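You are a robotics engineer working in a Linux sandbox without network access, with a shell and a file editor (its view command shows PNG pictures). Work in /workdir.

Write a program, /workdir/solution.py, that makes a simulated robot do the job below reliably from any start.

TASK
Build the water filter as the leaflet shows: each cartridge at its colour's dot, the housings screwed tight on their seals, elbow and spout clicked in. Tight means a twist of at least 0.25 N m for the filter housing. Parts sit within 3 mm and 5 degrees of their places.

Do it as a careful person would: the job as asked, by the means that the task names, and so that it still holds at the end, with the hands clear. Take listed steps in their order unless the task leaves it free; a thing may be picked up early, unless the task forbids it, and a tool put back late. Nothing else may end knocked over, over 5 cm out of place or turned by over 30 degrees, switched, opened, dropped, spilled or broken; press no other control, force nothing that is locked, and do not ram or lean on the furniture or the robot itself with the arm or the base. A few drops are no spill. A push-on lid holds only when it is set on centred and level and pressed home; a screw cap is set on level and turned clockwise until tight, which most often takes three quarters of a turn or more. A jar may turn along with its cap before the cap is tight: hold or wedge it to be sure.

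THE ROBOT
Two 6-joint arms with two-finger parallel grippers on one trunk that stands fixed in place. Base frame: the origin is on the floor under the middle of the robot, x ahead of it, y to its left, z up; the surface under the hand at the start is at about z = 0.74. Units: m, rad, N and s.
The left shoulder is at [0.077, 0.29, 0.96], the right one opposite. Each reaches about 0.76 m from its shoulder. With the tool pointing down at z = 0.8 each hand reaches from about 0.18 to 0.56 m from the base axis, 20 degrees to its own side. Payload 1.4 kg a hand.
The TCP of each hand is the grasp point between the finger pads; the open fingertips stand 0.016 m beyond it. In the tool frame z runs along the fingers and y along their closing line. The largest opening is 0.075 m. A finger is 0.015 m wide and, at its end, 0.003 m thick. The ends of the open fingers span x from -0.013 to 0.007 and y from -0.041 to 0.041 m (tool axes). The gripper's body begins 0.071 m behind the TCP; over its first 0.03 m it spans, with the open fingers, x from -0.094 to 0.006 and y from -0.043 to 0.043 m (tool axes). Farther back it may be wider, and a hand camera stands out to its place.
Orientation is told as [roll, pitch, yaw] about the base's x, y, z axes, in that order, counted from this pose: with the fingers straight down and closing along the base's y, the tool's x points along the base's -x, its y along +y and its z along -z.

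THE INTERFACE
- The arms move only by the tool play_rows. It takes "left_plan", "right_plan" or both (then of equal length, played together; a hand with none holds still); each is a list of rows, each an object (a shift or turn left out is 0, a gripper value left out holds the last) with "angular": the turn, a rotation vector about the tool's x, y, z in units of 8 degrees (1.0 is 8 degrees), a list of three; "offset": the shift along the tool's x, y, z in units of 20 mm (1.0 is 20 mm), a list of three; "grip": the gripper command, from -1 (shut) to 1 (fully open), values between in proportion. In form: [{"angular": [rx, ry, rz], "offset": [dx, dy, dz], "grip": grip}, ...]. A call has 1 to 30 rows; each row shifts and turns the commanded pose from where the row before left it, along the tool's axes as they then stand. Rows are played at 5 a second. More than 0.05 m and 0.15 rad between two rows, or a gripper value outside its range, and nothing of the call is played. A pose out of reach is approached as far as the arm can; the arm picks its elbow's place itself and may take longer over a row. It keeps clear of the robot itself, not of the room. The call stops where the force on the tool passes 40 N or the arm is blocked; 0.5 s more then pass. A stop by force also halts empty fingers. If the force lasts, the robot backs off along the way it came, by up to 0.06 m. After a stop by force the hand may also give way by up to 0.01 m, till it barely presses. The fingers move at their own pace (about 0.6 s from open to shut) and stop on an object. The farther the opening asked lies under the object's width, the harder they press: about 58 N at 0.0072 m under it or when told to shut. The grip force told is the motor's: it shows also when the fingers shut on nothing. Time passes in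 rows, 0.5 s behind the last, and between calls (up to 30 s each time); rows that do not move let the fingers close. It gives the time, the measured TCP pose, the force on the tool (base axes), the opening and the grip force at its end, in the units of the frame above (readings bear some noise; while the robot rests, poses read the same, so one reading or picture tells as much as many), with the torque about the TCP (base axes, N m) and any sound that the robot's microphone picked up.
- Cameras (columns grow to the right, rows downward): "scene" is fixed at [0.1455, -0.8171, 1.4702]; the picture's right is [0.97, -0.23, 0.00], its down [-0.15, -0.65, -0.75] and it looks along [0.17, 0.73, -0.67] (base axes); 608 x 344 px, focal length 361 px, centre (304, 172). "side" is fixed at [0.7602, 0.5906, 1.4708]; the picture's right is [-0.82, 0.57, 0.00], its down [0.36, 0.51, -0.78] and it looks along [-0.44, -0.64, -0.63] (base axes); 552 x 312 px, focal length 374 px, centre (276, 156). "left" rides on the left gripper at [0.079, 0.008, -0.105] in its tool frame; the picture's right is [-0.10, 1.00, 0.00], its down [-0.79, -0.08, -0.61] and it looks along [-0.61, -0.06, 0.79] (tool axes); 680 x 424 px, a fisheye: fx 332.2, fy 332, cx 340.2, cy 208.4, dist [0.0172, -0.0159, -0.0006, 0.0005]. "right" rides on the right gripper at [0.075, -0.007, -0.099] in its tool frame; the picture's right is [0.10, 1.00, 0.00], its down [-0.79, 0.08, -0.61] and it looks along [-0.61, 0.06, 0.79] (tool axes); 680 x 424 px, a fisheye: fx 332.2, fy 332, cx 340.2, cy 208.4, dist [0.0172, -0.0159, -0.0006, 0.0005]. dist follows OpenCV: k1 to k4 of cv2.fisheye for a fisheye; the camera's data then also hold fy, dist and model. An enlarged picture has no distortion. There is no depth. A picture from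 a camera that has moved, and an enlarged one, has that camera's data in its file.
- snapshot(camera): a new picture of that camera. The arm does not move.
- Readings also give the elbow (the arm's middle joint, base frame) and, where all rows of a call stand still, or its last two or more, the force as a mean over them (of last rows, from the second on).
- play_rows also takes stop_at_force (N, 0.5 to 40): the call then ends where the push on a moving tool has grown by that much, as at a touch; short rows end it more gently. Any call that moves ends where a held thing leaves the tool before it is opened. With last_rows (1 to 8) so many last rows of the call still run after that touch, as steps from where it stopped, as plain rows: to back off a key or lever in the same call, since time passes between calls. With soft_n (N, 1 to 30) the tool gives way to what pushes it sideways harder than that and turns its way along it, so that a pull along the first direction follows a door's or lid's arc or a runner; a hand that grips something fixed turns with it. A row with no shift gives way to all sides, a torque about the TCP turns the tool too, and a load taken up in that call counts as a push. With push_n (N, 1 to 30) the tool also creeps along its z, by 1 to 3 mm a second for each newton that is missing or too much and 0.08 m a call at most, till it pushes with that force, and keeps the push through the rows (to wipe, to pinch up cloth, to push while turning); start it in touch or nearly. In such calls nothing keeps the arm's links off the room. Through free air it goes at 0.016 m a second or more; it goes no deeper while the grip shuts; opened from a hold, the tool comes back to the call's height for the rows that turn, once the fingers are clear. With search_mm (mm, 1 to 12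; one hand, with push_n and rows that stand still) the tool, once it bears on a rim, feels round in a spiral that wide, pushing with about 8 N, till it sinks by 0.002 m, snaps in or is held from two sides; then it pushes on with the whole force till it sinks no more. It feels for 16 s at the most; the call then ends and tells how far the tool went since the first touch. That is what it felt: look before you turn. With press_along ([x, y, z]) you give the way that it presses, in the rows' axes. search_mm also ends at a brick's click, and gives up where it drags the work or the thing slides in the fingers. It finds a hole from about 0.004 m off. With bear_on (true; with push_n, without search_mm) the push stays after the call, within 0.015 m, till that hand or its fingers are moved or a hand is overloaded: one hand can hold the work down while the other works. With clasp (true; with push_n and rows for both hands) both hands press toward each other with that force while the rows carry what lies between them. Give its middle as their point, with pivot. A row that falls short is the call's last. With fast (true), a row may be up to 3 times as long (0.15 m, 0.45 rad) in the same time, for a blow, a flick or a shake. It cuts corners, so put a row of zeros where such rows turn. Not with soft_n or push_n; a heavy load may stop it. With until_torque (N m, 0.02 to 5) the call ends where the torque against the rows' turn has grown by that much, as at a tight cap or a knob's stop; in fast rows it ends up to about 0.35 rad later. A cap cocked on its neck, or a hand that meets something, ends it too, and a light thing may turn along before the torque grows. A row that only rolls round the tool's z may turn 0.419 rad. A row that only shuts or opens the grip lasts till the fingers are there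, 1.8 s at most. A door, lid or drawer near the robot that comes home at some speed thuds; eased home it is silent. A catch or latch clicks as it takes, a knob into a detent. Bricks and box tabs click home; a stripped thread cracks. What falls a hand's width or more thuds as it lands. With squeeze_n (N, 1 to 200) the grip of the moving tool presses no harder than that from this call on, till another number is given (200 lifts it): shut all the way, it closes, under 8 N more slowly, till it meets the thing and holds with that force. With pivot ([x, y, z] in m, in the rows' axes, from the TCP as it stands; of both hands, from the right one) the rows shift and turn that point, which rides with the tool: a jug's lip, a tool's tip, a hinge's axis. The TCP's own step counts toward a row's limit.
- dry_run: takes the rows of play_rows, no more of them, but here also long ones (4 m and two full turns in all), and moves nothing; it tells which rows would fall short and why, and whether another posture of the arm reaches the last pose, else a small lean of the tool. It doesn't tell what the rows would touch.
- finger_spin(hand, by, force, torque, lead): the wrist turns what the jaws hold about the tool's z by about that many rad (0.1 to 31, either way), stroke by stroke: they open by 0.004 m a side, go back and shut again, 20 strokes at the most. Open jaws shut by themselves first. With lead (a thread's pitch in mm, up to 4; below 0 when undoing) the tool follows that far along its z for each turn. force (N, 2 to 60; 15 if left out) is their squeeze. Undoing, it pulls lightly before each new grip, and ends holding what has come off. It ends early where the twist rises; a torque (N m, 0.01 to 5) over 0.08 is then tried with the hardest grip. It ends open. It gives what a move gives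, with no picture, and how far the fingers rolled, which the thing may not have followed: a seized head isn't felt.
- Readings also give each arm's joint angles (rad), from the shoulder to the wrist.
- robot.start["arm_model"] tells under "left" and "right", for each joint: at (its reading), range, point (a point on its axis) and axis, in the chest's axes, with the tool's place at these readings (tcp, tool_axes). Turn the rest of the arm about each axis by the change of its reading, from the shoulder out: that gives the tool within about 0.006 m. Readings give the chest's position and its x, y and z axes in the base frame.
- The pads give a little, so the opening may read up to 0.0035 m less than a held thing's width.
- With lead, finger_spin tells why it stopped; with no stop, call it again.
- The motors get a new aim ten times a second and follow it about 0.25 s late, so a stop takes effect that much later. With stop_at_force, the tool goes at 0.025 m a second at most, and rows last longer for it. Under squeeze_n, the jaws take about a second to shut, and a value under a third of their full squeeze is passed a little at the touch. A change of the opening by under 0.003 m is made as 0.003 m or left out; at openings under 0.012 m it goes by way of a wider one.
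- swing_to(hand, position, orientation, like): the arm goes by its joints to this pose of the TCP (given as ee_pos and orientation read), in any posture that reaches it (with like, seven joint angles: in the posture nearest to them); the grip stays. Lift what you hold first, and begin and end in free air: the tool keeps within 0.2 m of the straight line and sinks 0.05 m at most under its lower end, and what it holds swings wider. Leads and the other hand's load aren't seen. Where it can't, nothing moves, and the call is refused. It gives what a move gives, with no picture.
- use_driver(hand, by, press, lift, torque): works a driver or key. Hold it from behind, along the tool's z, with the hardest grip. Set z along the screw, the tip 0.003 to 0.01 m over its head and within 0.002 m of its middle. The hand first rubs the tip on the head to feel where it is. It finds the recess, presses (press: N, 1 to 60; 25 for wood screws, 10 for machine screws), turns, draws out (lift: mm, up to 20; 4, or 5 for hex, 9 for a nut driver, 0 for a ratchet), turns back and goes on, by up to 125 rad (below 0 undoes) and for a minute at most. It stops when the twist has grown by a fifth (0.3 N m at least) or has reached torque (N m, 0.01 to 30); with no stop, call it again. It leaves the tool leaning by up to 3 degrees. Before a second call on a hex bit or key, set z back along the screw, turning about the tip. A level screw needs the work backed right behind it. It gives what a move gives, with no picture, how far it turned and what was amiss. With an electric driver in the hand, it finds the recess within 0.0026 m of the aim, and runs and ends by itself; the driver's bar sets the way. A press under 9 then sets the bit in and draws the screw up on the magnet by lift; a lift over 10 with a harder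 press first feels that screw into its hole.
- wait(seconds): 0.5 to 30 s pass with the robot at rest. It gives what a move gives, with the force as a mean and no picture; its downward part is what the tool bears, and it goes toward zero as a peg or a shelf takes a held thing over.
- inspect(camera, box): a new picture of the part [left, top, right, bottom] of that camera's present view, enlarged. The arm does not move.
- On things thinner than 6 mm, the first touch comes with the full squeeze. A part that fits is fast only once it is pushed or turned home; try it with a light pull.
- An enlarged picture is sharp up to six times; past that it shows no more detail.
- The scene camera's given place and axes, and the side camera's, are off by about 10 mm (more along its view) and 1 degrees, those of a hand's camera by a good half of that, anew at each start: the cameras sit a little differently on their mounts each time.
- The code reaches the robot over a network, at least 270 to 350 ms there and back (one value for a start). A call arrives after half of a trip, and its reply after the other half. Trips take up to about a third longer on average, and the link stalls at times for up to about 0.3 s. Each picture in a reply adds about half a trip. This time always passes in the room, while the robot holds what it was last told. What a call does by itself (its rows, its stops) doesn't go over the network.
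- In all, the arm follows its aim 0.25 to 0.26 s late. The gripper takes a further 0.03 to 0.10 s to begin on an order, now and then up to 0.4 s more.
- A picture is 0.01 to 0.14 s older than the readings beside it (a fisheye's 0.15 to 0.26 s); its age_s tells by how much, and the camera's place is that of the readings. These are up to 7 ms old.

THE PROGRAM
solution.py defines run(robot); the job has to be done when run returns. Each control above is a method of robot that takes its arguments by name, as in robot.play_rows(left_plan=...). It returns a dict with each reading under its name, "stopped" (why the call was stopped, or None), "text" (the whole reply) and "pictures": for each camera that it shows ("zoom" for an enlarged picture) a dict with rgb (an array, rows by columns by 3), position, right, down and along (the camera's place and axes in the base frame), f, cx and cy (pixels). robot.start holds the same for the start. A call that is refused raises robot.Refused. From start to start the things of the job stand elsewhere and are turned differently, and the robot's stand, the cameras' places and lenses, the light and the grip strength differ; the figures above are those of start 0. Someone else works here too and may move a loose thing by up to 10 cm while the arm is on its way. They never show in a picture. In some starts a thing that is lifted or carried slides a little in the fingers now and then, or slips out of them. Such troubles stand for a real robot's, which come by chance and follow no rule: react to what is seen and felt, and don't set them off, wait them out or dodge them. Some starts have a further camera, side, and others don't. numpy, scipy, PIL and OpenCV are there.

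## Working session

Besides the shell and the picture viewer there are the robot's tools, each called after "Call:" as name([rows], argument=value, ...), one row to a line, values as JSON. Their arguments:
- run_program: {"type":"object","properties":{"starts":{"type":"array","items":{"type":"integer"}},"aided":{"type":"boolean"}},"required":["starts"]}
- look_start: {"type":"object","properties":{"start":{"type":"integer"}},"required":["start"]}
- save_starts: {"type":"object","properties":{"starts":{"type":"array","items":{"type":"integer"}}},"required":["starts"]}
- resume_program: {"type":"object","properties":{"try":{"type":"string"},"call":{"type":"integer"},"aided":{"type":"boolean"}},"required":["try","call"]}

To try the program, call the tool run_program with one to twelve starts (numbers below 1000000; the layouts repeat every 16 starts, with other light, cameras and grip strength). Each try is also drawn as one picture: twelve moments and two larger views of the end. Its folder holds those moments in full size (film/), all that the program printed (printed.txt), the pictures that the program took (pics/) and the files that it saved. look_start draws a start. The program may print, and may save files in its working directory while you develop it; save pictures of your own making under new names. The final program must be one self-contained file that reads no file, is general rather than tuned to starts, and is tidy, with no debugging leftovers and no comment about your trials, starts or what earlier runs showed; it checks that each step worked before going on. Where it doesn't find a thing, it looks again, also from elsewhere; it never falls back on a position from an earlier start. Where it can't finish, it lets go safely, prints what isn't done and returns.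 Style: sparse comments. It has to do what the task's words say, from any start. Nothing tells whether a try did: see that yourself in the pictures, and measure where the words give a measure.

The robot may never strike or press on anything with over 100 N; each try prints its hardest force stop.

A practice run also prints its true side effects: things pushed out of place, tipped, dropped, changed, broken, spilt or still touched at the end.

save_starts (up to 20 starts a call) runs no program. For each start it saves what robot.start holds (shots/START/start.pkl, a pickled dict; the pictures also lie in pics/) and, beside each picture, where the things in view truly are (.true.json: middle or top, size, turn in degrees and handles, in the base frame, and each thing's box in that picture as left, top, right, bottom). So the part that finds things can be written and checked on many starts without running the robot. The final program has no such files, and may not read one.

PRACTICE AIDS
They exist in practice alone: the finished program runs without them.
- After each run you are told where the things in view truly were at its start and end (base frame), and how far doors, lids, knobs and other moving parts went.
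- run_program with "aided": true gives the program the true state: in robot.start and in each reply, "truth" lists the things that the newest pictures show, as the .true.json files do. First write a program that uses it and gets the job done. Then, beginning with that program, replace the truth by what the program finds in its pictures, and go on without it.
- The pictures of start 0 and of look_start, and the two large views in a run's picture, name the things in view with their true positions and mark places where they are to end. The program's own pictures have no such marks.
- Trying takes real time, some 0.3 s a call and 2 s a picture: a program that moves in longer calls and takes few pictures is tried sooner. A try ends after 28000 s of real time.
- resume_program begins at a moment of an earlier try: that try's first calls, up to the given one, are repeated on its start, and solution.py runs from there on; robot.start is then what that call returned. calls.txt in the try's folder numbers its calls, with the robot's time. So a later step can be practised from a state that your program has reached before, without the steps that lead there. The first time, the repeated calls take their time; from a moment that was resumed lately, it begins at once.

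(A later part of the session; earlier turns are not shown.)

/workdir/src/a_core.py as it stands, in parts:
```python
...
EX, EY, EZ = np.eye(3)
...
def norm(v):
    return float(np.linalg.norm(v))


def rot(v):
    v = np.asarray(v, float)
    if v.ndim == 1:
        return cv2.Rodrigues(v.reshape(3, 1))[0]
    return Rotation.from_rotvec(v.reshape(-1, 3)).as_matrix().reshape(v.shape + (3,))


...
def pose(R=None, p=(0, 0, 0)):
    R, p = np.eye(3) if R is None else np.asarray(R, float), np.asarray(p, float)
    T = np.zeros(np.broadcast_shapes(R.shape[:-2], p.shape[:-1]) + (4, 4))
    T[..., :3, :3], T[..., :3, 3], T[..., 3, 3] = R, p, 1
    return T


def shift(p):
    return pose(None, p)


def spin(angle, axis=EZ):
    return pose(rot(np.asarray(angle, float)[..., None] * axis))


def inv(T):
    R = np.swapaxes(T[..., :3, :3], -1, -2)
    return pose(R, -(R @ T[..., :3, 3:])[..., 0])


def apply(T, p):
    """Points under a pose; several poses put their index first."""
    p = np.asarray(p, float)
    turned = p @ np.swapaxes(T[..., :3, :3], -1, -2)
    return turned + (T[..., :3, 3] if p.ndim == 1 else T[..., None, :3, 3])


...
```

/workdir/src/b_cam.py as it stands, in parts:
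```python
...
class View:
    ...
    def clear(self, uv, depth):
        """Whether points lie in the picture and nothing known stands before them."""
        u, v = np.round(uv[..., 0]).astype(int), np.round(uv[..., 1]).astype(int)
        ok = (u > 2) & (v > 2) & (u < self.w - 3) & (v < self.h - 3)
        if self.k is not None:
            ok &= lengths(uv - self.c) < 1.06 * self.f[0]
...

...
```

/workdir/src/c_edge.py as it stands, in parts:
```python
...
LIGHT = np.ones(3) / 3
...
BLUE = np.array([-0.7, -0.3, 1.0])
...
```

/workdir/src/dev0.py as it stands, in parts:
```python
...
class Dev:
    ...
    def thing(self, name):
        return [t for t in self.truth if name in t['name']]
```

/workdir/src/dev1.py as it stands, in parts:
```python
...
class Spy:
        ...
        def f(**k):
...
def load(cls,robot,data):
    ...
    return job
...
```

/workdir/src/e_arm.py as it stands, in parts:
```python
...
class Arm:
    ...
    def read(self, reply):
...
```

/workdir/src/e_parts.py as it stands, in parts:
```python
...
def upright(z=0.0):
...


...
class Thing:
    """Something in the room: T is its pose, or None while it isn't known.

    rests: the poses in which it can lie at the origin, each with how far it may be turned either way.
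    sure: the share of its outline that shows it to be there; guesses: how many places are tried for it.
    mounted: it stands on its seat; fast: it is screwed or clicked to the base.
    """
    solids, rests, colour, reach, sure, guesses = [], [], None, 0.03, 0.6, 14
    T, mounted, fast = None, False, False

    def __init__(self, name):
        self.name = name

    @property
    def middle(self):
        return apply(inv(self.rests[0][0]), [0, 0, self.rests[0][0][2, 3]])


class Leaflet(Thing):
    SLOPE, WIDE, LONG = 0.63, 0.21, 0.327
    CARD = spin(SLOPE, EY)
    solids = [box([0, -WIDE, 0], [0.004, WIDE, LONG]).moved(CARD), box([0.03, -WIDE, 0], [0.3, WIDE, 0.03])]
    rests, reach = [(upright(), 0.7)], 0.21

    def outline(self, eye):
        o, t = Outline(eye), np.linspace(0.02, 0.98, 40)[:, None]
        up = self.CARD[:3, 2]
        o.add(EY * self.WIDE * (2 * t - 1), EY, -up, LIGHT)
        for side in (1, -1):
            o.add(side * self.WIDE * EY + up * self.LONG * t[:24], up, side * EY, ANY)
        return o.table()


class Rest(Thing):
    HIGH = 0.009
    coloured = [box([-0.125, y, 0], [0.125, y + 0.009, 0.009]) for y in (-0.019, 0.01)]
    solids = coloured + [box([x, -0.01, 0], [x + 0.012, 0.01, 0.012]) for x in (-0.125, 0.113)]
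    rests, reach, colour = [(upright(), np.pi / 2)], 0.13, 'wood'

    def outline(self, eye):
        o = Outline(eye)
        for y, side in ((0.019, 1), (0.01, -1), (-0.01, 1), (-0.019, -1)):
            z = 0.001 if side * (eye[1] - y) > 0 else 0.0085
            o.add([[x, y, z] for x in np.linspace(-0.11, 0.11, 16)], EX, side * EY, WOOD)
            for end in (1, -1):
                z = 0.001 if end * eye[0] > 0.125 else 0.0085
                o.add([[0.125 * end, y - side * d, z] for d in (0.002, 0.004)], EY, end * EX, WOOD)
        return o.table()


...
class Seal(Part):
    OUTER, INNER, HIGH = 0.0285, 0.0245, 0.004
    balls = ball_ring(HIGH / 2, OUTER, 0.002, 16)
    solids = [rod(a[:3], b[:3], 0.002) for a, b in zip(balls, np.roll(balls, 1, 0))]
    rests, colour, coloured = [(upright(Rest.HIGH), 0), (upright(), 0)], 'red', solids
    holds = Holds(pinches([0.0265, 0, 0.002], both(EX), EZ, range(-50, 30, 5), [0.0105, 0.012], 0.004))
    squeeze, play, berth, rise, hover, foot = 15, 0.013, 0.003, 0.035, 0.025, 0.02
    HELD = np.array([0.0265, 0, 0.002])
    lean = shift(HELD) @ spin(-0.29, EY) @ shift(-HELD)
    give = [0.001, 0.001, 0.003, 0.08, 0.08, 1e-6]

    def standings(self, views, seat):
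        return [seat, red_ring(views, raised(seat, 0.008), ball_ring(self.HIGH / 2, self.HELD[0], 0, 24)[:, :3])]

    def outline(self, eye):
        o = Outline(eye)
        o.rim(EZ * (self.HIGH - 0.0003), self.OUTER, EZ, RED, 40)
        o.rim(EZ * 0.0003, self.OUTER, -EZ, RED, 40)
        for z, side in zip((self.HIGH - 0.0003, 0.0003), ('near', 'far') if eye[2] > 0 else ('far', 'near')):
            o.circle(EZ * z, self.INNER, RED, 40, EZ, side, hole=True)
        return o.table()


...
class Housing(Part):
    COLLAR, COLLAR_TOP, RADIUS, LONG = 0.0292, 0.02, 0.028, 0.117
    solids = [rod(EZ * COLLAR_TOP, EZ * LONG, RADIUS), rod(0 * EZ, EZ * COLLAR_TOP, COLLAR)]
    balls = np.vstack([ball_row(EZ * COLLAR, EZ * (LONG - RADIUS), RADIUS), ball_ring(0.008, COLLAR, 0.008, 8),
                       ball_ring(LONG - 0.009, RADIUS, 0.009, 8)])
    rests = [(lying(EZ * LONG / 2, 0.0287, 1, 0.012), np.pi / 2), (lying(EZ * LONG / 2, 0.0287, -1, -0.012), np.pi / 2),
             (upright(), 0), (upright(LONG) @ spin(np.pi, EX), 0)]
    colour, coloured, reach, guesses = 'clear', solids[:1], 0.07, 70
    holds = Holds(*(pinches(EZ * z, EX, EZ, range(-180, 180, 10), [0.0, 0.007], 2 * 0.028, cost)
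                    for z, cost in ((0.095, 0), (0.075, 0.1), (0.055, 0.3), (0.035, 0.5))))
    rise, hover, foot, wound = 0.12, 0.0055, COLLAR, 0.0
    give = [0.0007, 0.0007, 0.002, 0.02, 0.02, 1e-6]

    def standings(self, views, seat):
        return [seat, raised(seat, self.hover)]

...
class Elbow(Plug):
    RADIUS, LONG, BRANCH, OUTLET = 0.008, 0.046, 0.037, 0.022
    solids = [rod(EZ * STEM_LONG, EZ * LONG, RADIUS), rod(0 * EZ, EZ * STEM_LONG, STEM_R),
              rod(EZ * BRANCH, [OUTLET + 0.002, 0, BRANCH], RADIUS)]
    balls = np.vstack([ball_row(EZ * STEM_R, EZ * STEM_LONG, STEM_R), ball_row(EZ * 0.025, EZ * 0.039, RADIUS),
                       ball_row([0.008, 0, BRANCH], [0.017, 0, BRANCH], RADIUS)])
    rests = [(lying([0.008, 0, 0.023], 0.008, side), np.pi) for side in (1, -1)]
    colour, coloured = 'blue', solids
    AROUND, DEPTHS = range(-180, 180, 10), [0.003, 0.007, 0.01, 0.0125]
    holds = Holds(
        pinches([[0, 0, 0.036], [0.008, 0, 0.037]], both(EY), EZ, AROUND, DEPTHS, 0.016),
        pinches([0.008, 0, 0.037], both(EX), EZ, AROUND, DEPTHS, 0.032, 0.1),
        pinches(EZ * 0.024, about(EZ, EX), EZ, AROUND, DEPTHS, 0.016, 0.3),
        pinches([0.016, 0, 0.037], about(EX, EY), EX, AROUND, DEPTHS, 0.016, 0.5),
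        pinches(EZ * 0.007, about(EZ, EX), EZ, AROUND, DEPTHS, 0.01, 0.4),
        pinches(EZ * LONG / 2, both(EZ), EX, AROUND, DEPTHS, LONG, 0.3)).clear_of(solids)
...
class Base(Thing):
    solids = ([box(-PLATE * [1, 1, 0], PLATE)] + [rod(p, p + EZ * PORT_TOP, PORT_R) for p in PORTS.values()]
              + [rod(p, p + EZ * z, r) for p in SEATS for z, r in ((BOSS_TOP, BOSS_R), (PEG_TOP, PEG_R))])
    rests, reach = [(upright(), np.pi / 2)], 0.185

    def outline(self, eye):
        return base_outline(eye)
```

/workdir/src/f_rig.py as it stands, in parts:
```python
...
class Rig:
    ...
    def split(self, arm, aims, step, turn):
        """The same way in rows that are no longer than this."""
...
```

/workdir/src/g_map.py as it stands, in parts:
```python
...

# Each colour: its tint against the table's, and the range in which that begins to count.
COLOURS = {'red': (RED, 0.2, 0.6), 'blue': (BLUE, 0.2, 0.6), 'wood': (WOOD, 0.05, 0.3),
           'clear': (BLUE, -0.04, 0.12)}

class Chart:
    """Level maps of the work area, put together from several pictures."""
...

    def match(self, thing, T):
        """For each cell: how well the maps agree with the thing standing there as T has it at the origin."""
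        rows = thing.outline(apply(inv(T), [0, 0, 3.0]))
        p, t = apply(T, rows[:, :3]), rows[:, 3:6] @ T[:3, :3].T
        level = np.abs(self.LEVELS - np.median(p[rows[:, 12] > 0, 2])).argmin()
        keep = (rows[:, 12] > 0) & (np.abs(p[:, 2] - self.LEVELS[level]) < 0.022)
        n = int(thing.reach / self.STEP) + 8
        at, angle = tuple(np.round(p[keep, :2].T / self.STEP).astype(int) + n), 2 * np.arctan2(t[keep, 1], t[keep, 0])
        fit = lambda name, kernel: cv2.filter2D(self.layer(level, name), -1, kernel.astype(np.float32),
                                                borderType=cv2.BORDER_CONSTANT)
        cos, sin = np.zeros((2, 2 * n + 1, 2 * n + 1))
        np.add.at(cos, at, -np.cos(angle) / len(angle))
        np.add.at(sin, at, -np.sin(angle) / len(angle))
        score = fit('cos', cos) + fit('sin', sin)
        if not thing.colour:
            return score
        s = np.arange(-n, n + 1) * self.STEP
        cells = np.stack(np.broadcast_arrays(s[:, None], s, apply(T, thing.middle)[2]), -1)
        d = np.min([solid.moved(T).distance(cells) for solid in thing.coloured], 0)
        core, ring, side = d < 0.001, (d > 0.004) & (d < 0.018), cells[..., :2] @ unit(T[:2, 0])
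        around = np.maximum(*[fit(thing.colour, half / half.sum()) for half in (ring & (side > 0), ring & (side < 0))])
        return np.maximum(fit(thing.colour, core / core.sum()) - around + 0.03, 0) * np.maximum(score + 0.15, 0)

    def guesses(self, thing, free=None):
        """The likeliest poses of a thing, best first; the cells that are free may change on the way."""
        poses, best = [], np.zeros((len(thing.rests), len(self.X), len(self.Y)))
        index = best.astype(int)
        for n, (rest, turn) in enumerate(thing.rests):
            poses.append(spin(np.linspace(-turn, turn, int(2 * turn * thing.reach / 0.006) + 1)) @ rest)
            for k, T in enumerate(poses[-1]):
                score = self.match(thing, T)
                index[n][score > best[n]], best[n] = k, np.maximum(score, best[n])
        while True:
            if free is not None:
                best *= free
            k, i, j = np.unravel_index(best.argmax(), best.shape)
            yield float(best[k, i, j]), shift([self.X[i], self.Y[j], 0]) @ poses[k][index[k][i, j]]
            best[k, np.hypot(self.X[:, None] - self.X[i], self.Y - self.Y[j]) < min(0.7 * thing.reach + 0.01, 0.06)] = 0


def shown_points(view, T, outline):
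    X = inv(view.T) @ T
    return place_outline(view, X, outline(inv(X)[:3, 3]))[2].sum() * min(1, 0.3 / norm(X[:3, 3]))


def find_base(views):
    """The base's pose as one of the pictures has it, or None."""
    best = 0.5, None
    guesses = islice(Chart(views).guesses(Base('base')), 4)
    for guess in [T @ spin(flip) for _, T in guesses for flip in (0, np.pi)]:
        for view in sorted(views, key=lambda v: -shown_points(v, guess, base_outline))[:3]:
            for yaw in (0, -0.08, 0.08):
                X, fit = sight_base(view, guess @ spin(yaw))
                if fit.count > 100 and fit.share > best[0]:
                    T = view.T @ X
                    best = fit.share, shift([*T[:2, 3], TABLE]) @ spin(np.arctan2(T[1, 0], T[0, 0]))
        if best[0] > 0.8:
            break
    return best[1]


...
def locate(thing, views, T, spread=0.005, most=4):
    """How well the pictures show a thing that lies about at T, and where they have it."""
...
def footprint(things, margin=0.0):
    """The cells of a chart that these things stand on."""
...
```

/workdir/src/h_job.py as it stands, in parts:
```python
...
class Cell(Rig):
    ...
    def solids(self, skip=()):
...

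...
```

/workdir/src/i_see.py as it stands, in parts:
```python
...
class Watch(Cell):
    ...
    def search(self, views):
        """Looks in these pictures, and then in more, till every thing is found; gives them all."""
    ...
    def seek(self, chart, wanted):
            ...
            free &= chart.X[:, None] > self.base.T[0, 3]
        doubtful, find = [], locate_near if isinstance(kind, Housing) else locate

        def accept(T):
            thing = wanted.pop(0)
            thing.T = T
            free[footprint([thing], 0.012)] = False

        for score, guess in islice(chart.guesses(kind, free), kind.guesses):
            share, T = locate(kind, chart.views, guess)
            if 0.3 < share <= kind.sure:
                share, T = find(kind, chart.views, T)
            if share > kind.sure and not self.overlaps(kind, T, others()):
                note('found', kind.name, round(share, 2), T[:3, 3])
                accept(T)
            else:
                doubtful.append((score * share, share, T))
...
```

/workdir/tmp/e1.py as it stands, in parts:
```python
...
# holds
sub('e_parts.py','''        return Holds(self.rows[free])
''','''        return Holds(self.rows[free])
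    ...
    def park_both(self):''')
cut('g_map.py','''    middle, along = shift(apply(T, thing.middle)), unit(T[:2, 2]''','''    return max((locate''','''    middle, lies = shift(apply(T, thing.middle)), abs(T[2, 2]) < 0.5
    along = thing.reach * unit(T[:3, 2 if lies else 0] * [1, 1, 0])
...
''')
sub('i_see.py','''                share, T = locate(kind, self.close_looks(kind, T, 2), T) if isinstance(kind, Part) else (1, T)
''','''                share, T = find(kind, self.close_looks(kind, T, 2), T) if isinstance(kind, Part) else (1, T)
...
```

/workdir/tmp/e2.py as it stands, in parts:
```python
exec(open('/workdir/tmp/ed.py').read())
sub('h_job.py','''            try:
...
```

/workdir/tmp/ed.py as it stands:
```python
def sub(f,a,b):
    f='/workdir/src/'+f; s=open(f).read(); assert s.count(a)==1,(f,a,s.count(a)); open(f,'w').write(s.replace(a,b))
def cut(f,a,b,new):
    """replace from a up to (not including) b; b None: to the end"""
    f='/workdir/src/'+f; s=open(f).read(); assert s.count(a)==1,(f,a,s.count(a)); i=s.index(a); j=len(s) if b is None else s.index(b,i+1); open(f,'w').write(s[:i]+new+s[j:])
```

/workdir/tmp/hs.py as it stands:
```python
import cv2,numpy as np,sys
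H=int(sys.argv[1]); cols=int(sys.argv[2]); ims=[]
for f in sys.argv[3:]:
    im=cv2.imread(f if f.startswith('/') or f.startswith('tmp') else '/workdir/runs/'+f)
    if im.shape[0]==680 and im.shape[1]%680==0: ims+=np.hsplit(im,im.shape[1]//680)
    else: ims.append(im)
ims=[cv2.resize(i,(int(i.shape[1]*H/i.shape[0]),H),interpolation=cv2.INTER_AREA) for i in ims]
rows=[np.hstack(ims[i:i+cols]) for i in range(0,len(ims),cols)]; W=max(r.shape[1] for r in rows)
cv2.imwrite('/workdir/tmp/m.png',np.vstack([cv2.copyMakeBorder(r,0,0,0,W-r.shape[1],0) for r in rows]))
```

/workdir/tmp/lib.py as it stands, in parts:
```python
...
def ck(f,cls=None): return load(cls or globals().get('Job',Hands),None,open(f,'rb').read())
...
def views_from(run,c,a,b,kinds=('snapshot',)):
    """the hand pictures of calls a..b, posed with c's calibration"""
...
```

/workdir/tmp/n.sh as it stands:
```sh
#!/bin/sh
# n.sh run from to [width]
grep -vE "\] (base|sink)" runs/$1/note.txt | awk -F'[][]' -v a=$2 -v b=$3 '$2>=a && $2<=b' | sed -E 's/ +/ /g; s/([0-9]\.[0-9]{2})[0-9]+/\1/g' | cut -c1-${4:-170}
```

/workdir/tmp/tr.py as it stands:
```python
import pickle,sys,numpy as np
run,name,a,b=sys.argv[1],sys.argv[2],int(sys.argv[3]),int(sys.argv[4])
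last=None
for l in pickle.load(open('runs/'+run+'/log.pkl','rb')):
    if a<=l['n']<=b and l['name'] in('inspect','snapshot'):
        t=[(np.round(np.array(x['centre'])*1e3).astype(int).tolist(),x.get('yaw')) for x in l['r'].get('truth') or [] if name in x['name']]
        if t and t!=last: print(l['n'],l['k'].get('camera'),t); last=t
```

```bash
cd /workdir && python - <<'E'
exec(open('/workdir/tmp/ed.py').read())
sub('g_map.py',"""# Each colour: its tint against the table's, and the range in which that begins to count.
""","""# Each colour: its tint against the table's, and the range in which that begins to count.
# Clear plastic is bluish and pale; a shadow is bluish too, but dark.
""")
sub('g_map.py',"""           'clear': (BLUE, -0.04, 0.12)}""","""           'bluish': (BLUE, -0.04, 0.12), 'milky': (BLUE + 0.15 * LIGHT, -0.1, 0.25), 'pale': (BLUE + 0.6 * LIGHT, -0.4, 0.5)}""")
sub('g_map.py',"def match(self, thing, T):","def match(self, thing, T, colour):")
sub('g_map.py',"if not thing.colour:","if not colour:")
sub('g_map.py',"[fit(thing.colour, half","[fit(colour, half")
sub('g_map.py',"np.maximum(fit(thing.colour, core","np.maximum(fit(colour, core")
cut('g_map.py',"    def guesses(self, thing, free=None):","def shown_points",'''    def guesses(self, thing, free=True):
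        """The likeliest poses of a thing by each of its colours, best first; the free cells may change on the way."""
        poses = [spin(np.linspace(-turn, turn, int(2 * turn * thing.reach / 0.006) + 1)) @ rest for rest, turn in thing.rests]
        for colour in thing.colours:
            best = np.zeros((len(poses), len(self.X), len(self.Y)))
            index = best.astype(int)
            for n, turns in enumerate(poses):
                for k, T in enumerate(turns):
                    score = self.match(thing, T, colour)
                    index[n][score > best[n]], best[n] = k, np.maximum(score, best[n])
            for _ in range(thing.guesses):
                best *= free
                k, i, j = np.unravel_index(best.argmax(), best.shape)
                yield float(best[k, i, j]), shift([self.X[i], self.Y[j], 0]) @ poses[k][index[k][i, j]]
                best[k, np.hypot(self.X[:, None] - self.X[i], self.Y - self.Y[j]) < min(0.7 * thing.reach + 0.01, 0.06)] = 0


''')
sub('g_map.py',"""    guesses = islice(Chart(views).guesses(Base('base')), 4)
    for guess in [T @ spin(flip) for _, T in guesses for flip in (0, np.pi)]:""","""    for guess in [T @ spin(flip) for _, T in Chart(views).guesses(Base('base')) for flip in (0, np.pi)]:""")
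sub('i_see.py',"islice(chart.guesses(kind, free), kind.guesses):","chart.guesses(kind, free):")
sub('e_parts.py',"solids, rests, colour, reach, sure, guesses = [], [], None, 0.03","solids, rests, colours, reach, sure, guesses = [], [], [None], 0.03")
sub('e_parts.py',"rests, reach, colour = [(upright(), np.pi / 2)], 0.13, 'wood'","rests, reach, colours = [(upright(), np.pi / 2)], 0.13, ['wood']")
sub('e_parts.py',"rests, colour, coloured = [(upright(Rest.HIGH), 0), (upright(), 0)], 'red', solids","rests, colours, coloured = [(upright(Rest.HIGH), 0), (upright(), 0)], ['red'], solids")
sub('e_parts.py',"colour, coloured, reach, guesses = 'clear', solids[:1], 0.07, 70","colours, coloured, reach, guesses = ['bluish', 'milky', 'pale'], solids[:1], 0.07, 30")
sub('e_parts.py',"colour, coloured = 'blue', solids","colours, coloured = ['blue'], solids")
sub('e_parts.py',"rests, reach = [(upright(), np.pi / 2)], 0.185","rests, reach, guesses = [(upright(), np.pi / 2)], 0.185, 4")
E
cat > tmp/s6.py <<'E'
# the whole search on stored survey pictures
exec(open('tmp/lib.py').read())
N=[]
def note(*a): N.append(a)
for run in (sorted(glob.glob('runs/057_start*')+glob.glob('runs/049_start*')) if len(sys.argv)<3 else sys.argv[2:])[int(sys.argv[1])::2]:
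    t0=time.process_time(); f=sorted(glob.glob(run+'/ck*'))[0]; c=ck(f); n=min(int(f[-8:-4]),60); N.clear()
    for a in c.arms: a.held=None
    V=views_from(run,c,0,n); L=pickle.load(open(run+'/log.pkl','rb'))
    th={(t['name'],tuple(t['centre'])):t for l in L[:n] for t in l['r'].get('truth') or []}
    b=[t for t in th.values() if 'base' in t['name']][0]; G=c.base.T@inv(pose(rot(EZ*np.radians(b['yaw'])),b['centre'][:2]+[.74]))
    for t in c.things[1:]: t.T=None
    for k in c.cartridges: k.shade=None
    c.close_looks=lambda *a:V; c.scan=lambda *a:[]
    try: c.search(V)
    except Trouble as e: pass
    line=run[5:]
    for t in c.things[1:]:
        w=t.name.split()[-1]; 
        line+=' '+w[0]+('MISS' if t.T is None else '%d'%round(1000*min(norm((apply(t.T,t.middle if t is not c.leaflet else [.0965,0,0])-apply(G,u['centre']))[:2]) for u in th.values() if w in u['name'])))
    print(line,[(a[1][:4],a[2]) for a in N if a[0]=='close'],'min',min((a[2],a[1]) for a in N if a[0]=='found'),'%.0fs'%(time.process_time()-t0),flush=True)
E
export OMP_NUM_THREADS=1 OPENBLAS_NUM_THREADS=1; (timeout 570 python tmp/s6.py 0 > tmp/o0 2>&1 & timeout 570 python tmp/s6.py 1 > tmp/o1 2>&1; wait); sort tmp/o0 tmp/o1
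```

```text
049_start49 l6 c3 c3 c2 s2 s2 s1 e3 h3 h0 h1 s1 r1 [('wood', 1)] min (0.62, 'leaflet') 22s
049_start50 l61 c2 c2 c1 s1 s0 s1 e2 h2 h1 h1 s1 r1 [('wood', 1)] min (0.61, 'leaflet') 28s
049_start54 l3 c3 c3 c2 s1 s3 s1 e3 h3 h1 h3 s3 r1 [('wood', 1)] min (0.61, 'spout') 22s
049_start55 l2 c1 c3 c1 s2 s1 s2 e2 h2 h2 h3 s2 r2 [('spou', 0.49), ('wood', 1)] min (0.64, 'housing') 22s
049_start57 l4 c3 c3 c2 s0 s2 s1 e4 h1 h1 h3 s3 r2 [('wood', 1)] min (0.57, 'spout') 20s
049_start59 l2 c4 c4 c3 s1 s2 s2 e3 h3 h5 h3 s4 r1 [] min (0.56, 'spout') 19s
049_start60 l5 c1 c2 c1 s2 s2 s1 e2 h1 h1 h1 s2 r13 [('wood', 1)] min (0.52, 'spout') 22s
049_start61 l3 c1 c3 c2 s2 s1 s3 e3 h2 h2 h4 s3 r2 [('hous', 0.57), ('wood', 1)] min (0.66, 'housing') 48s
049_start62 l9 c3 c3 c4 s2 s3 s1 e2 h3 h4 h2 s2 r1 [('wood', 1)] min (0.63, 'spout') 29s
049_start64 l4 c3 c3 c2 s3 s3 s2 e4 h2 h1 h1 s2 r3 [('leaf', 1), ('spou', 0.5), ('wood', 1)] min (0.75, 'green cartridge') 26s
049_start67 l5 c1 c0 c1 s1 s1 s2 e1 h0 h1 h1 s2 r14 [('wood', 1)] min (0.56, 'spout') 20s
049_start68 l7 c4 c4 c3 s1 s2 s3 e3 h1 h1 h0 s3 r2 [('wood', 1)] min (0.62, 'leaflet') 19s
057_start65 l4 c1 c1 c1 s1 s2 s1 e2 h1 h1 h2 s3 r1 [('wood', 1)] min (0.67, 'spout') 20s
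057_start66 l6 c2 c2 c2 s1 s1 s1 e2 h1 h1 h1 s2 r11 [('wood', 1)] min (0.6, 'spout') 21s
057_start69 l1 c3 c2 c1 s2 s2 s3 e3 h2 h3 h4 s2 r4 [('wood', 1)] min (0.62, 'leaflet') 19s
057_start70 l5 c3 c2 c3 s2 s1 s3 e4 h2 h1 h0 s5 r1 [('wood', 1)] min (0.58, 'spout') 20s
057_start71 l8 c2 c2 c3 s1 s2 s2 e2 h2 h3 h2 s2 r2 [('wood', 1)] min (0.66, 'spout') 19s
057_start72 l4 c4 c3 c3 s3 s2 s2 e1 h1 h2 h1 s1 r3 [] min (0.61, 'wooden rest') 26s
057_start74 l5 c5 c3 c3 s3 s2 s4 e4 h4 h5 h4 s1 r4 [('wood', 1)] min (0.57, 'spout') 19s
057_start76 l4 c2 c3 c2 s3 s3 s1 e3 h0 h1 h1 s2 r2 [('wood', 1)] min (0.64, 'leaflet') 23s
057_start77 l4 c1 c2 c3 s2 s3 s1 e2 h3 h1 h3 s2 r2 [('wood', 1)] min (0.6, 'spout') 20s
057_start78 l6 c3 c4 c4 s2 s2 s2 e3 h3 h4 h2 s2 r2 [('wood', 1)] min (0.54, 'spout') 24s
057_start79 l4 c2 c2 c1 s2 s1 s1 e1 h3 h3 h2 s2 r1 [('wood', 1)] min (0.67, 'leaflet') 41s
057_start80 l4 c3 c4 c3 s4 s5 s3 e4 h1 h1 h1 s3 r3 [('wood', 1)] min (0.71, 'spout') 25s
```

```bash
cd /workdir && cat > tmp/s7.py <<'E'
exec(open('tmp/lib.py').read())
def note(*a): pass
for run in sorted(glob.glob('runs/057_start*')+glob.glob('runs/049_start*'))[int(sys.argv[1])::2]:
    f=sorted(glob.glob(run+'/ck*'))[0]; c=ck(f); n=min(int(f[-8:-4]),60)
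    for a in c.arms: a.held=None
    V=views_from(run,c,0,n); L=pickle.load(open(run+'/log.pkl','rb'))
    th={(t['name'],tuple(t['centre'])):t for l in L[:n] for t in l['r'].get('truth') or []}
    b=[t for t in th.values() if 'base' in t['name']][0]; G=c.base.T@inv(pose(rot(EZ*np.radians(b['yaw'])),b['centre'][:2]+[.74]))
    ch=Chart(V); free = ~footprint([c.base], 0.008) & (ch.X[:, None] > c.base.T[0,3]) & (np.abs(ch.Y) < 0.66)
    line=run[5:]; p=[apply(G,u['centre']) for u in th.values() if 'leaf' in u['name']][0]
    for s,g in islice(ch.guesses(c.leaflet,free),5):
        sh,T=locate(c.leaflet,V,g); sh2,T2=locate(c.leaflet,V,T,.02)
        line+=' | %.2f %.2f %d>%.2f %d'%(s,sh,1e3*norm((apply(T,[.0965,0,0])-p)[:2]),sh2,1e3*norm((apply(T2,[.0965,0,0])-p)[:2]))
    print(line,flush=True)
E
export OMP_NUM_THREADS=1 OPENBLAS_NUM_THREADS=1; (timeout 570 python tmp/s7.py 0 > tmp/o0 2>&1 & timeout 570 python tmp/s7.py 1 > tmp/o1 2>&1; wait); sort tmp/o0 tmp/o1; grep "found leaflet\|close leaflet" runs/057_start*/note.txt | cut -c6-70
```

```text
049_start49 | 0.44 0.62 5>0.49 5 | 0.32 0.53 59>0.50 54 | 0.32 0.52 62>0.21 63 | 0.28 0.55 114>0.42 111 | 0.26 0.47 162>0.44 181
049_start50 | 0.45 0.55 4>0.44 4 | 0.33 0.46 110>0.42 109 | 0.32 0.61 60>0.48 68 | 0.28 0.49 158>0.44 159 | 0.27 0.25 60>0.15 60
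049_start54 | 0.49 0.68 2>0.69 3 | 0.32 0.46 66>0.66 108 | 0.32 0.53 61>0.40 61 | 0.28 0.55 107>0.67 108 | 0.27 0.19 160>0.47 157
049_start55 | 0.41 0.73 2>0.58 3 | 0.30 0.74 106>0.67 106 | 0.30 0.59 59>0.30 58 | 0.29 0.41 160>0.57 164 | 0.22 0.26 167>0.19 170
049_start57 | 0.40 0.57 4>0.39 4 | 0.29 0.61 57>0.65 8 | 0.27 0.40 88>0.48 105 | 0.26 0.51 157>0.49 157 | 0.22 0.14 146>0.13 126
049_start59 | 0.49 0.91 1>0.47 2 | 0.32 0.46 61>0.68 3 | 0.31 0.58 61>0.25 86 | 0.26 0.40 113>0.40 113 | 0.25 0.50 126>0.49 103
049_start60 | 0.46 0.76 5>0.64 3 | 0.33 0.65 58>0.44 56 | 0.33 0.50 108>0.48 109 | 0.29 0.64 154>0.45 154 | 0.23 0.18 232>0.12 249
049_start61 | 0.41 0.74 3>0.51 3 | 0.29 0.55 110>0.58 104 | 0.28 0.54 68>0.31 70 | 0.28 0.27 255>0.15 246 | 0.26 0.55 157>0.54 157
049_start62 | 0.41 0.71 8>0.47 4 | 0.29 0.42 105>0.39 108 | 0.28 0.51 73>0.39 69 | 0.27 0.43 164>0.42 162 | 0.22 0.16 372>0.08 371
049_start64 | 0.46 0.57 3>0.43 3 | 0.34 0.53 62>0.42 55 | 0.33 0.57 57>0.16 46 | 0.32 0.45 160>0.41 160 | 0.28 0.55 103>0.55 103
049_start67 | 0.46 0.78 4>0.71 5 | 0.33 0.60 105>0.48 107 | 0.31 0.52 60>0.52 61 | 0.27 0.10 82>0.09 58 | 0.22 0.24 184>0.08 174
049_start68 | 0.48 0.62 6>0.51 6 | 0.32 0.45 62>0.38 58 | 0.30 0.41 66>0.47 77 | 0.29 0.48 125>0.21 131 | 0.26 0.12 89>0.14 96
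057_start65 | 0.39 0.68 3>0.63 4 | 0.29 0.29 46>0.11 45 | 0.27 0.57 62>0.41 63 | 0.26 0.25 167>0.20 167 | 0.24 0.17 164>0.56 161
057_start66 | 0.45 0.68 5>0.53 6 | 0.33 0.61 60>0.33 62 | 0.32 0.45 67>0.46 40 | 0.29 0.52 155>0.44 153 | 0.27 0.25 126>0.31 104
057_start69 | 0.47 0.62 0>0.54 1 | 0.33 0.56 107>0.55 106 | 0.32 0.61 58>0.45 60 | 0.28 0.61 158>0.57 158 | 0.23 0.44 165>0.38 165
057_start70 | 0.53 0.92 5>0.64 3 | 0.37 0.66 106>0.61 104 | 0.36 0.61 54>0.46 35 | 0.32 0.62 156>0.48 156 | 0.25 0.51 165>0.37 166
057_start71 | 0.45 0.73 7>0.60 5 | 0.33 0.74 106>0.69 106 | 0.32 0.59 67>0.57 57 | 0.29 0.60 158>0.55 157 | 0.23 0.15 171>0.11 167
057_start72 | 0.52 0.64 3>0.51 6 | 0.37 0.56 59>0.65 59 | 0.34 0.65 103>0.62 103 | 0.32 0.40 151>0.32 151 | 0.29 0.09 194>0.04 194
057_start74 | 0.49 0.60 3>0.58 5 | 0.34 0.48 62>0.28 58 | 0.32 0.46 64>0.36 101 | 0.29 0.52 158>0.42 158 | 0.27 0.23 79>0.12 77
057_start76 | 0.48 0.64 3>0.50 4 | 0.36 0.46 61>0.47 59 | 0.36 0.20 103>0.36 107 | 0.31 0.48 162>0.47 162 | 0.23 0.17 163>0.23 164
057_start77 | 0.37 0.89 3>0.69 3 | 0.27 0.38 108>0.42 103 | 0.25 0.61 55>0.25 55 | 0.24 0.42 161>0.45 159 | 0.23 0.20 258>0.17 256
057_start78 | 0.46 0.92 5>0.82 8 | 0.32 0.66 100>0.59 100 | 0.32 0.62 63>0.50 61 | 0.29 0.43 160>0.40 160 | 0.23 0.38 164>0.22 163
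057_start79 | 0.37 0.67 3>0.27 11 | 0.32 0.45 100>0.37 105 | 0.26 0.29 116>0.01 111 | 0.25 0.44 70>0.28 66 | 0.24 0.20 160>0.12 162
057_start80 | 0.40 0.82 4>0.35 3 | 0.29 0.44 157>0.34 156 | 0.28 0.50 58>0.48 53 | 0.27 0.65 103>0.50 103 | 0.21 0.16 69>0.09 81
057_start65/note.txt:[46] found leaflet 0.67 [0.644  0.0121 0.74 
057_start66/note.txt:[46] found leaflet 0.67 [ 0.609  -0.0647  0.
057_start69/note.txt:[53] found leaflet 0.7 [ 0.7005 -0.0196  0.7
057_start70/note.txt:[42] found leaflet 0.91 [0.7601 0.1893 0.74 
057_start71/note.txt:[44] found leaflet 0.67 [0.6636 0.0005 0.74 
057_start72/note.txt:[45] found leaflet 0.63 [0.7152 0.0147 0.74 
057_start74/note.txt:[48] found leaflet 0.67 [ 0.7368 -0.0137  0.
057_start76/note.txt:[52] found leaflet 0.7 [ 0.734  -0.1573  0.7
057_start77/note.txt:[50] found leaflet 0.73 [ 0.6507 -0.0284  0.
057_start78/note.txt:[43] found leaflet 0.93 [ 0.6427 -0.0589  0.
057_start79/note.txt:[48] found leaflet 0.67 [0.5729 0.0057 0.74 
057_start80/note.txt:[49] found leaflet 0.69 [ 0.6454 -0.0725  0.
```

```bash
cd /workdir && python - <<'E'
exec(open('/workdir/tmp/ed.py').read())
sub('e_parts.py',"rests, reach = [(upright(), 0.7)], 0.21","rests, reach, sure = [(upright(), 0.7)], 0.21, 0.45")
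E
sh tmp/n.sh 057_start77 385 445 130; echo; sh tmp/n.sh 057_start80 290 350 130; ls runs/057_start77 | grep -E "^f(39|40|41)"; ls runs/057_start80 | grep -E "^f(30|31|32)"
```

```text
[386] on base housing [0.58, 0.58] 228 [-0.02 8.19 33.18 -3.14 3.00 -0.00]
[387] DONE housing [('filter housing', [-154.6, -249.0, 29.0], -152.0, [0.05, 0.05, 0.11]), ('filter housing', [-0.3, 7.3, 92.0], 
[387] CHECKPOINT
[387] choose [[0.1, 0.4], [1.5, 1.5]]
[390] pick housing left 0.7 [-0.29 0.38 0. ]
[397] seize [ 0.25 0.36 0.61 -2.28 1.61 0.48] 0.05 0.05
[399] gauge first 0.6 124
[399] gauge housing 0.6 124 [ 0.63 0.04 -0.04 -8.23 6.07 -14.26] [ 0. 0. 0. 0. -0. -0. -0. -0. -0.]
[405] gauge first 0.21 210
[405] gauge housing 0.21 210 [ -2.33 0.84 2.22 -14.74 -7.36 -25.73] [-0.50 -0.92 0.48 -0.34 -0.24 -0.83 1.67 -3.35 -0.12]
[405] TROUBLE fit_housing Trouble('the housing is not seen in the fingers') 
[411] gauge first 0.16 210
[411] gauge housing 0.16 210 [ 3.70 0.26 -0.31 1.76 -13.09 2.94] [-0.26 -0.47 -0.47 0.87 -0.44 1.28 -0.55 -2.38 -0.25]
[411] TROUBLE fit_housing Trouble('the housing is not seen in the fingers') 
[417] gauge first 0.16 208
[417] gauge housing 0.16 208 [ 0.43 -0.24 -0.68 0.95 -11.07 1.87 ] [ 0.22 0.38 0.11 -1.35 0.16 0.24 0.41 1.37 -0.67]
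[417] TROUBLE fit_housing Trouble('the housing is not seen in the fingers') 
[421] SOUND heard: thud ['stopped', 'text', 'time_s', 'chest position', 'chest axes', 'heard', 'truth', 'pictures']
[442] look over housing 0.14 [-2.15 -3.54 0. 0. 0. -0.30]
[442] look over housing 0.79 [-0.29 0.01 1.01 0. 8.41 -0.10]
[442] found housing 0.77 [0.50 0.29 0.76]
[445] pick housing left 0.73 [0.22 0.66 0. ]

[292] on base green cartridge [0.79, 0.43] 132 [91.55 8.55 46.06 5.53 1.80 -0.00]
[293] DONE green cartridge [('green filter c', [91.6, 8.4, 95.0], 174.0, [0.03, 0.03, 0.09])]
[293] CHECKPOINT
[293] choose [[0.3, 0.1, 0.3], [0.1, 0.1, 0.1], [0.1, 0.1, 0.1]]
[296] pick housing left 0.85 [-1.59 -0.22 0. ]
[299] seize [0.60 0.51 0.42 1.99 4.18 1.23] 0.05 0.05
[301] gauge housing 0.65 99 [-0.16 0.07 -1.32 2.54 -0.74 -6.91] [ 0. 0. 0. -0. -0. -0. -0. 0. 0.]
[309] gauge first 0.1 266
[309] gauge housing 0.2 228 [ 17.98 -0.01 -2.53 -2.15 136.83 6.18] [ 0.96 0.90 -1.49 -0.29 0.29 -0.02 0.01 -0.60 -0.08]
[309] TROUBLE fit_housing Trouble('the housing is not seen in the fingers') 
[317] gauge first 0.19 293
[317] gauge housing 0.19 293 [-0.84 0.41 -0.61 -5.00 21.58 14.51] [ 0.62 -0.13 -0.16 -0.26 0.07 0.72 0.01 0.02 -0.00]
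[317] TROUBLE fit_housing Trouble('the housing is not seen in the fingers') 
[325] gauge first 0.19 262
[325] gauge housing 0.19 262 [-0.77 0.28 -0.44 1.59 -1.48 -4.05] [-0.80 -0.56 2.81 -0.64 -0.64 -0.34 0.32 -0.99 -0.00]
[325] TROUBLE fit_housing Trouble('the housing is not seen in the fingers') 
f399_gauge.jpg
f405_gauge.jpg
f411_gauge.jpg
f417_gauge.jpg
f301_gauge.jpg
f309_gauge.jpg
f317_gauge.jpg
f325_gauge.jpg
```

```bash
cd /workdir && python tmp/hs.py 420 4 057_start77/f399_gauge.jpg 057_start77/f405_gauge.jpg 057_start80/f301_gauge.jpg 057_start80/f309_gauge.jpg; python tmp/tr.py 057_start77 housing 395 445 | cut -c1-150;  python tmp/tr.py 057_start80 housing 295 345| cut -c1-150; sh tmp/n.sh 057_start80 326 380 100
```

```text
399 left [([289, 207, 769], -152.0), ([485, -19, 832], 155.0), ([577, 237, 789], -16.0)]
403 left [([289, 207, 769], -152.0), ([485, -19, 832], 155.0), ([506, 25, 987], -24.0)]
405 right [([289, 207, 769], -152.0), ([485, -19, 832], 155.0), ([506, 24, 987], -24.0)]
409 left [([289, 207, 769], -152.0), ([485, -19, 832], 155.0), ([506, 24, 990], -26.0)]
415 left [([289, 207, 769], -152.0), ([485, -19, 832], 155.0), ([504, 25, 987], -26.0)]
417 right [([289, 207, 769], -152.0), ([485, -19, 832], 155.0), ([503, 26, 985], -25.0)]
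427 left [([289, 207, 769], -152.0), ([485, -19, 832], 155.0), ([482, 335, 769], 32.0)]
296 left [([292, 150, 769], -91.0), ([327, 360, 769], 28.0), ([426, 126, 769], 106.0)]
301 left [([294, 149, 796], 169.0), ([327, 360, 769], 28.0), ([426, 126, 769], 106.0)]
305 left [([602, 85, 957], 151.0), ([327, 360, 769], 28.0), ([426, 126, 769], 106.0)]
309 right [([602, 85, 958], 151.0), ([327, 360, 769], 28.0), ([426, 126, 769], 106.0)]
313 left [([606, 74, 964], 141.0), ([327, 360, 769], 28.0), ([426, 126, 769], 106.0)]
317 right [([606, 75, 963], 141.0), ([327, 360, 769], 28.0), ([426, 126, 769], 106.0)]
321 left [([604, 79, 964], 151.0), ([327, 360, 769], 28.0), ([426, 126, 769], 106.0)]
323 right [([604, 79, 965], 151.0), ([327, 360, 769], 28.0), ([426, 126, 769], 106.0)]
325 right [([604, 80, 965], 151.0), ([327, 360, 769], 28.0), ([426, 126, 769], 106.0)]
336 right [([375, -376, 769], 26.0), ([327, 360, 769], 28.0), ([426, 126, 769], 106.0)]
[351] look over elbow 0.84 [-1.75 0. -0.55 0. -6.38 -0. ]
[351] look over housing 0.27 [ 4.14 -5.18 0. 0. 0. 0.58]
[351] look over spout 0.63 [ 1.56 0.01 -1.05 -0. -6.17 -0.06]
[351] look over wooden rest 0.53 [ 1.85 -1.24 0. 0. 0. -0.58 ]
[351] found housing 0.8 [ 0.39 -0.43 0.76]
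[354] pick housing right 0.65 [-0.70 0.77 0. ]
[360] seize [ 0.04 -0.14 0.19 1.48 1.52 0.98] 0.05 0.05
[362] gauge first 0.57 80
[362] gauge housing 0.57 80 [ 0.92 -0.11 -1.95 1.93 16.97 -11.40] [ 0. 0. 0. 0. -0. -0. -0. -0. 0.]
[369] gauge housing 0.77 282 [ 0.82 0.38 -0.65 0.83 -6.92 -3.42] [-0.68 -0.70 -2.66 1.10 0.91 -0.46 
[376] gauge housing 0.7 236 [-1.71 0.09 0.87 0.06 6.16 0.34] [ 0.01 -0.04 0.15 0.08 -0.34 -1.15 0.39
```

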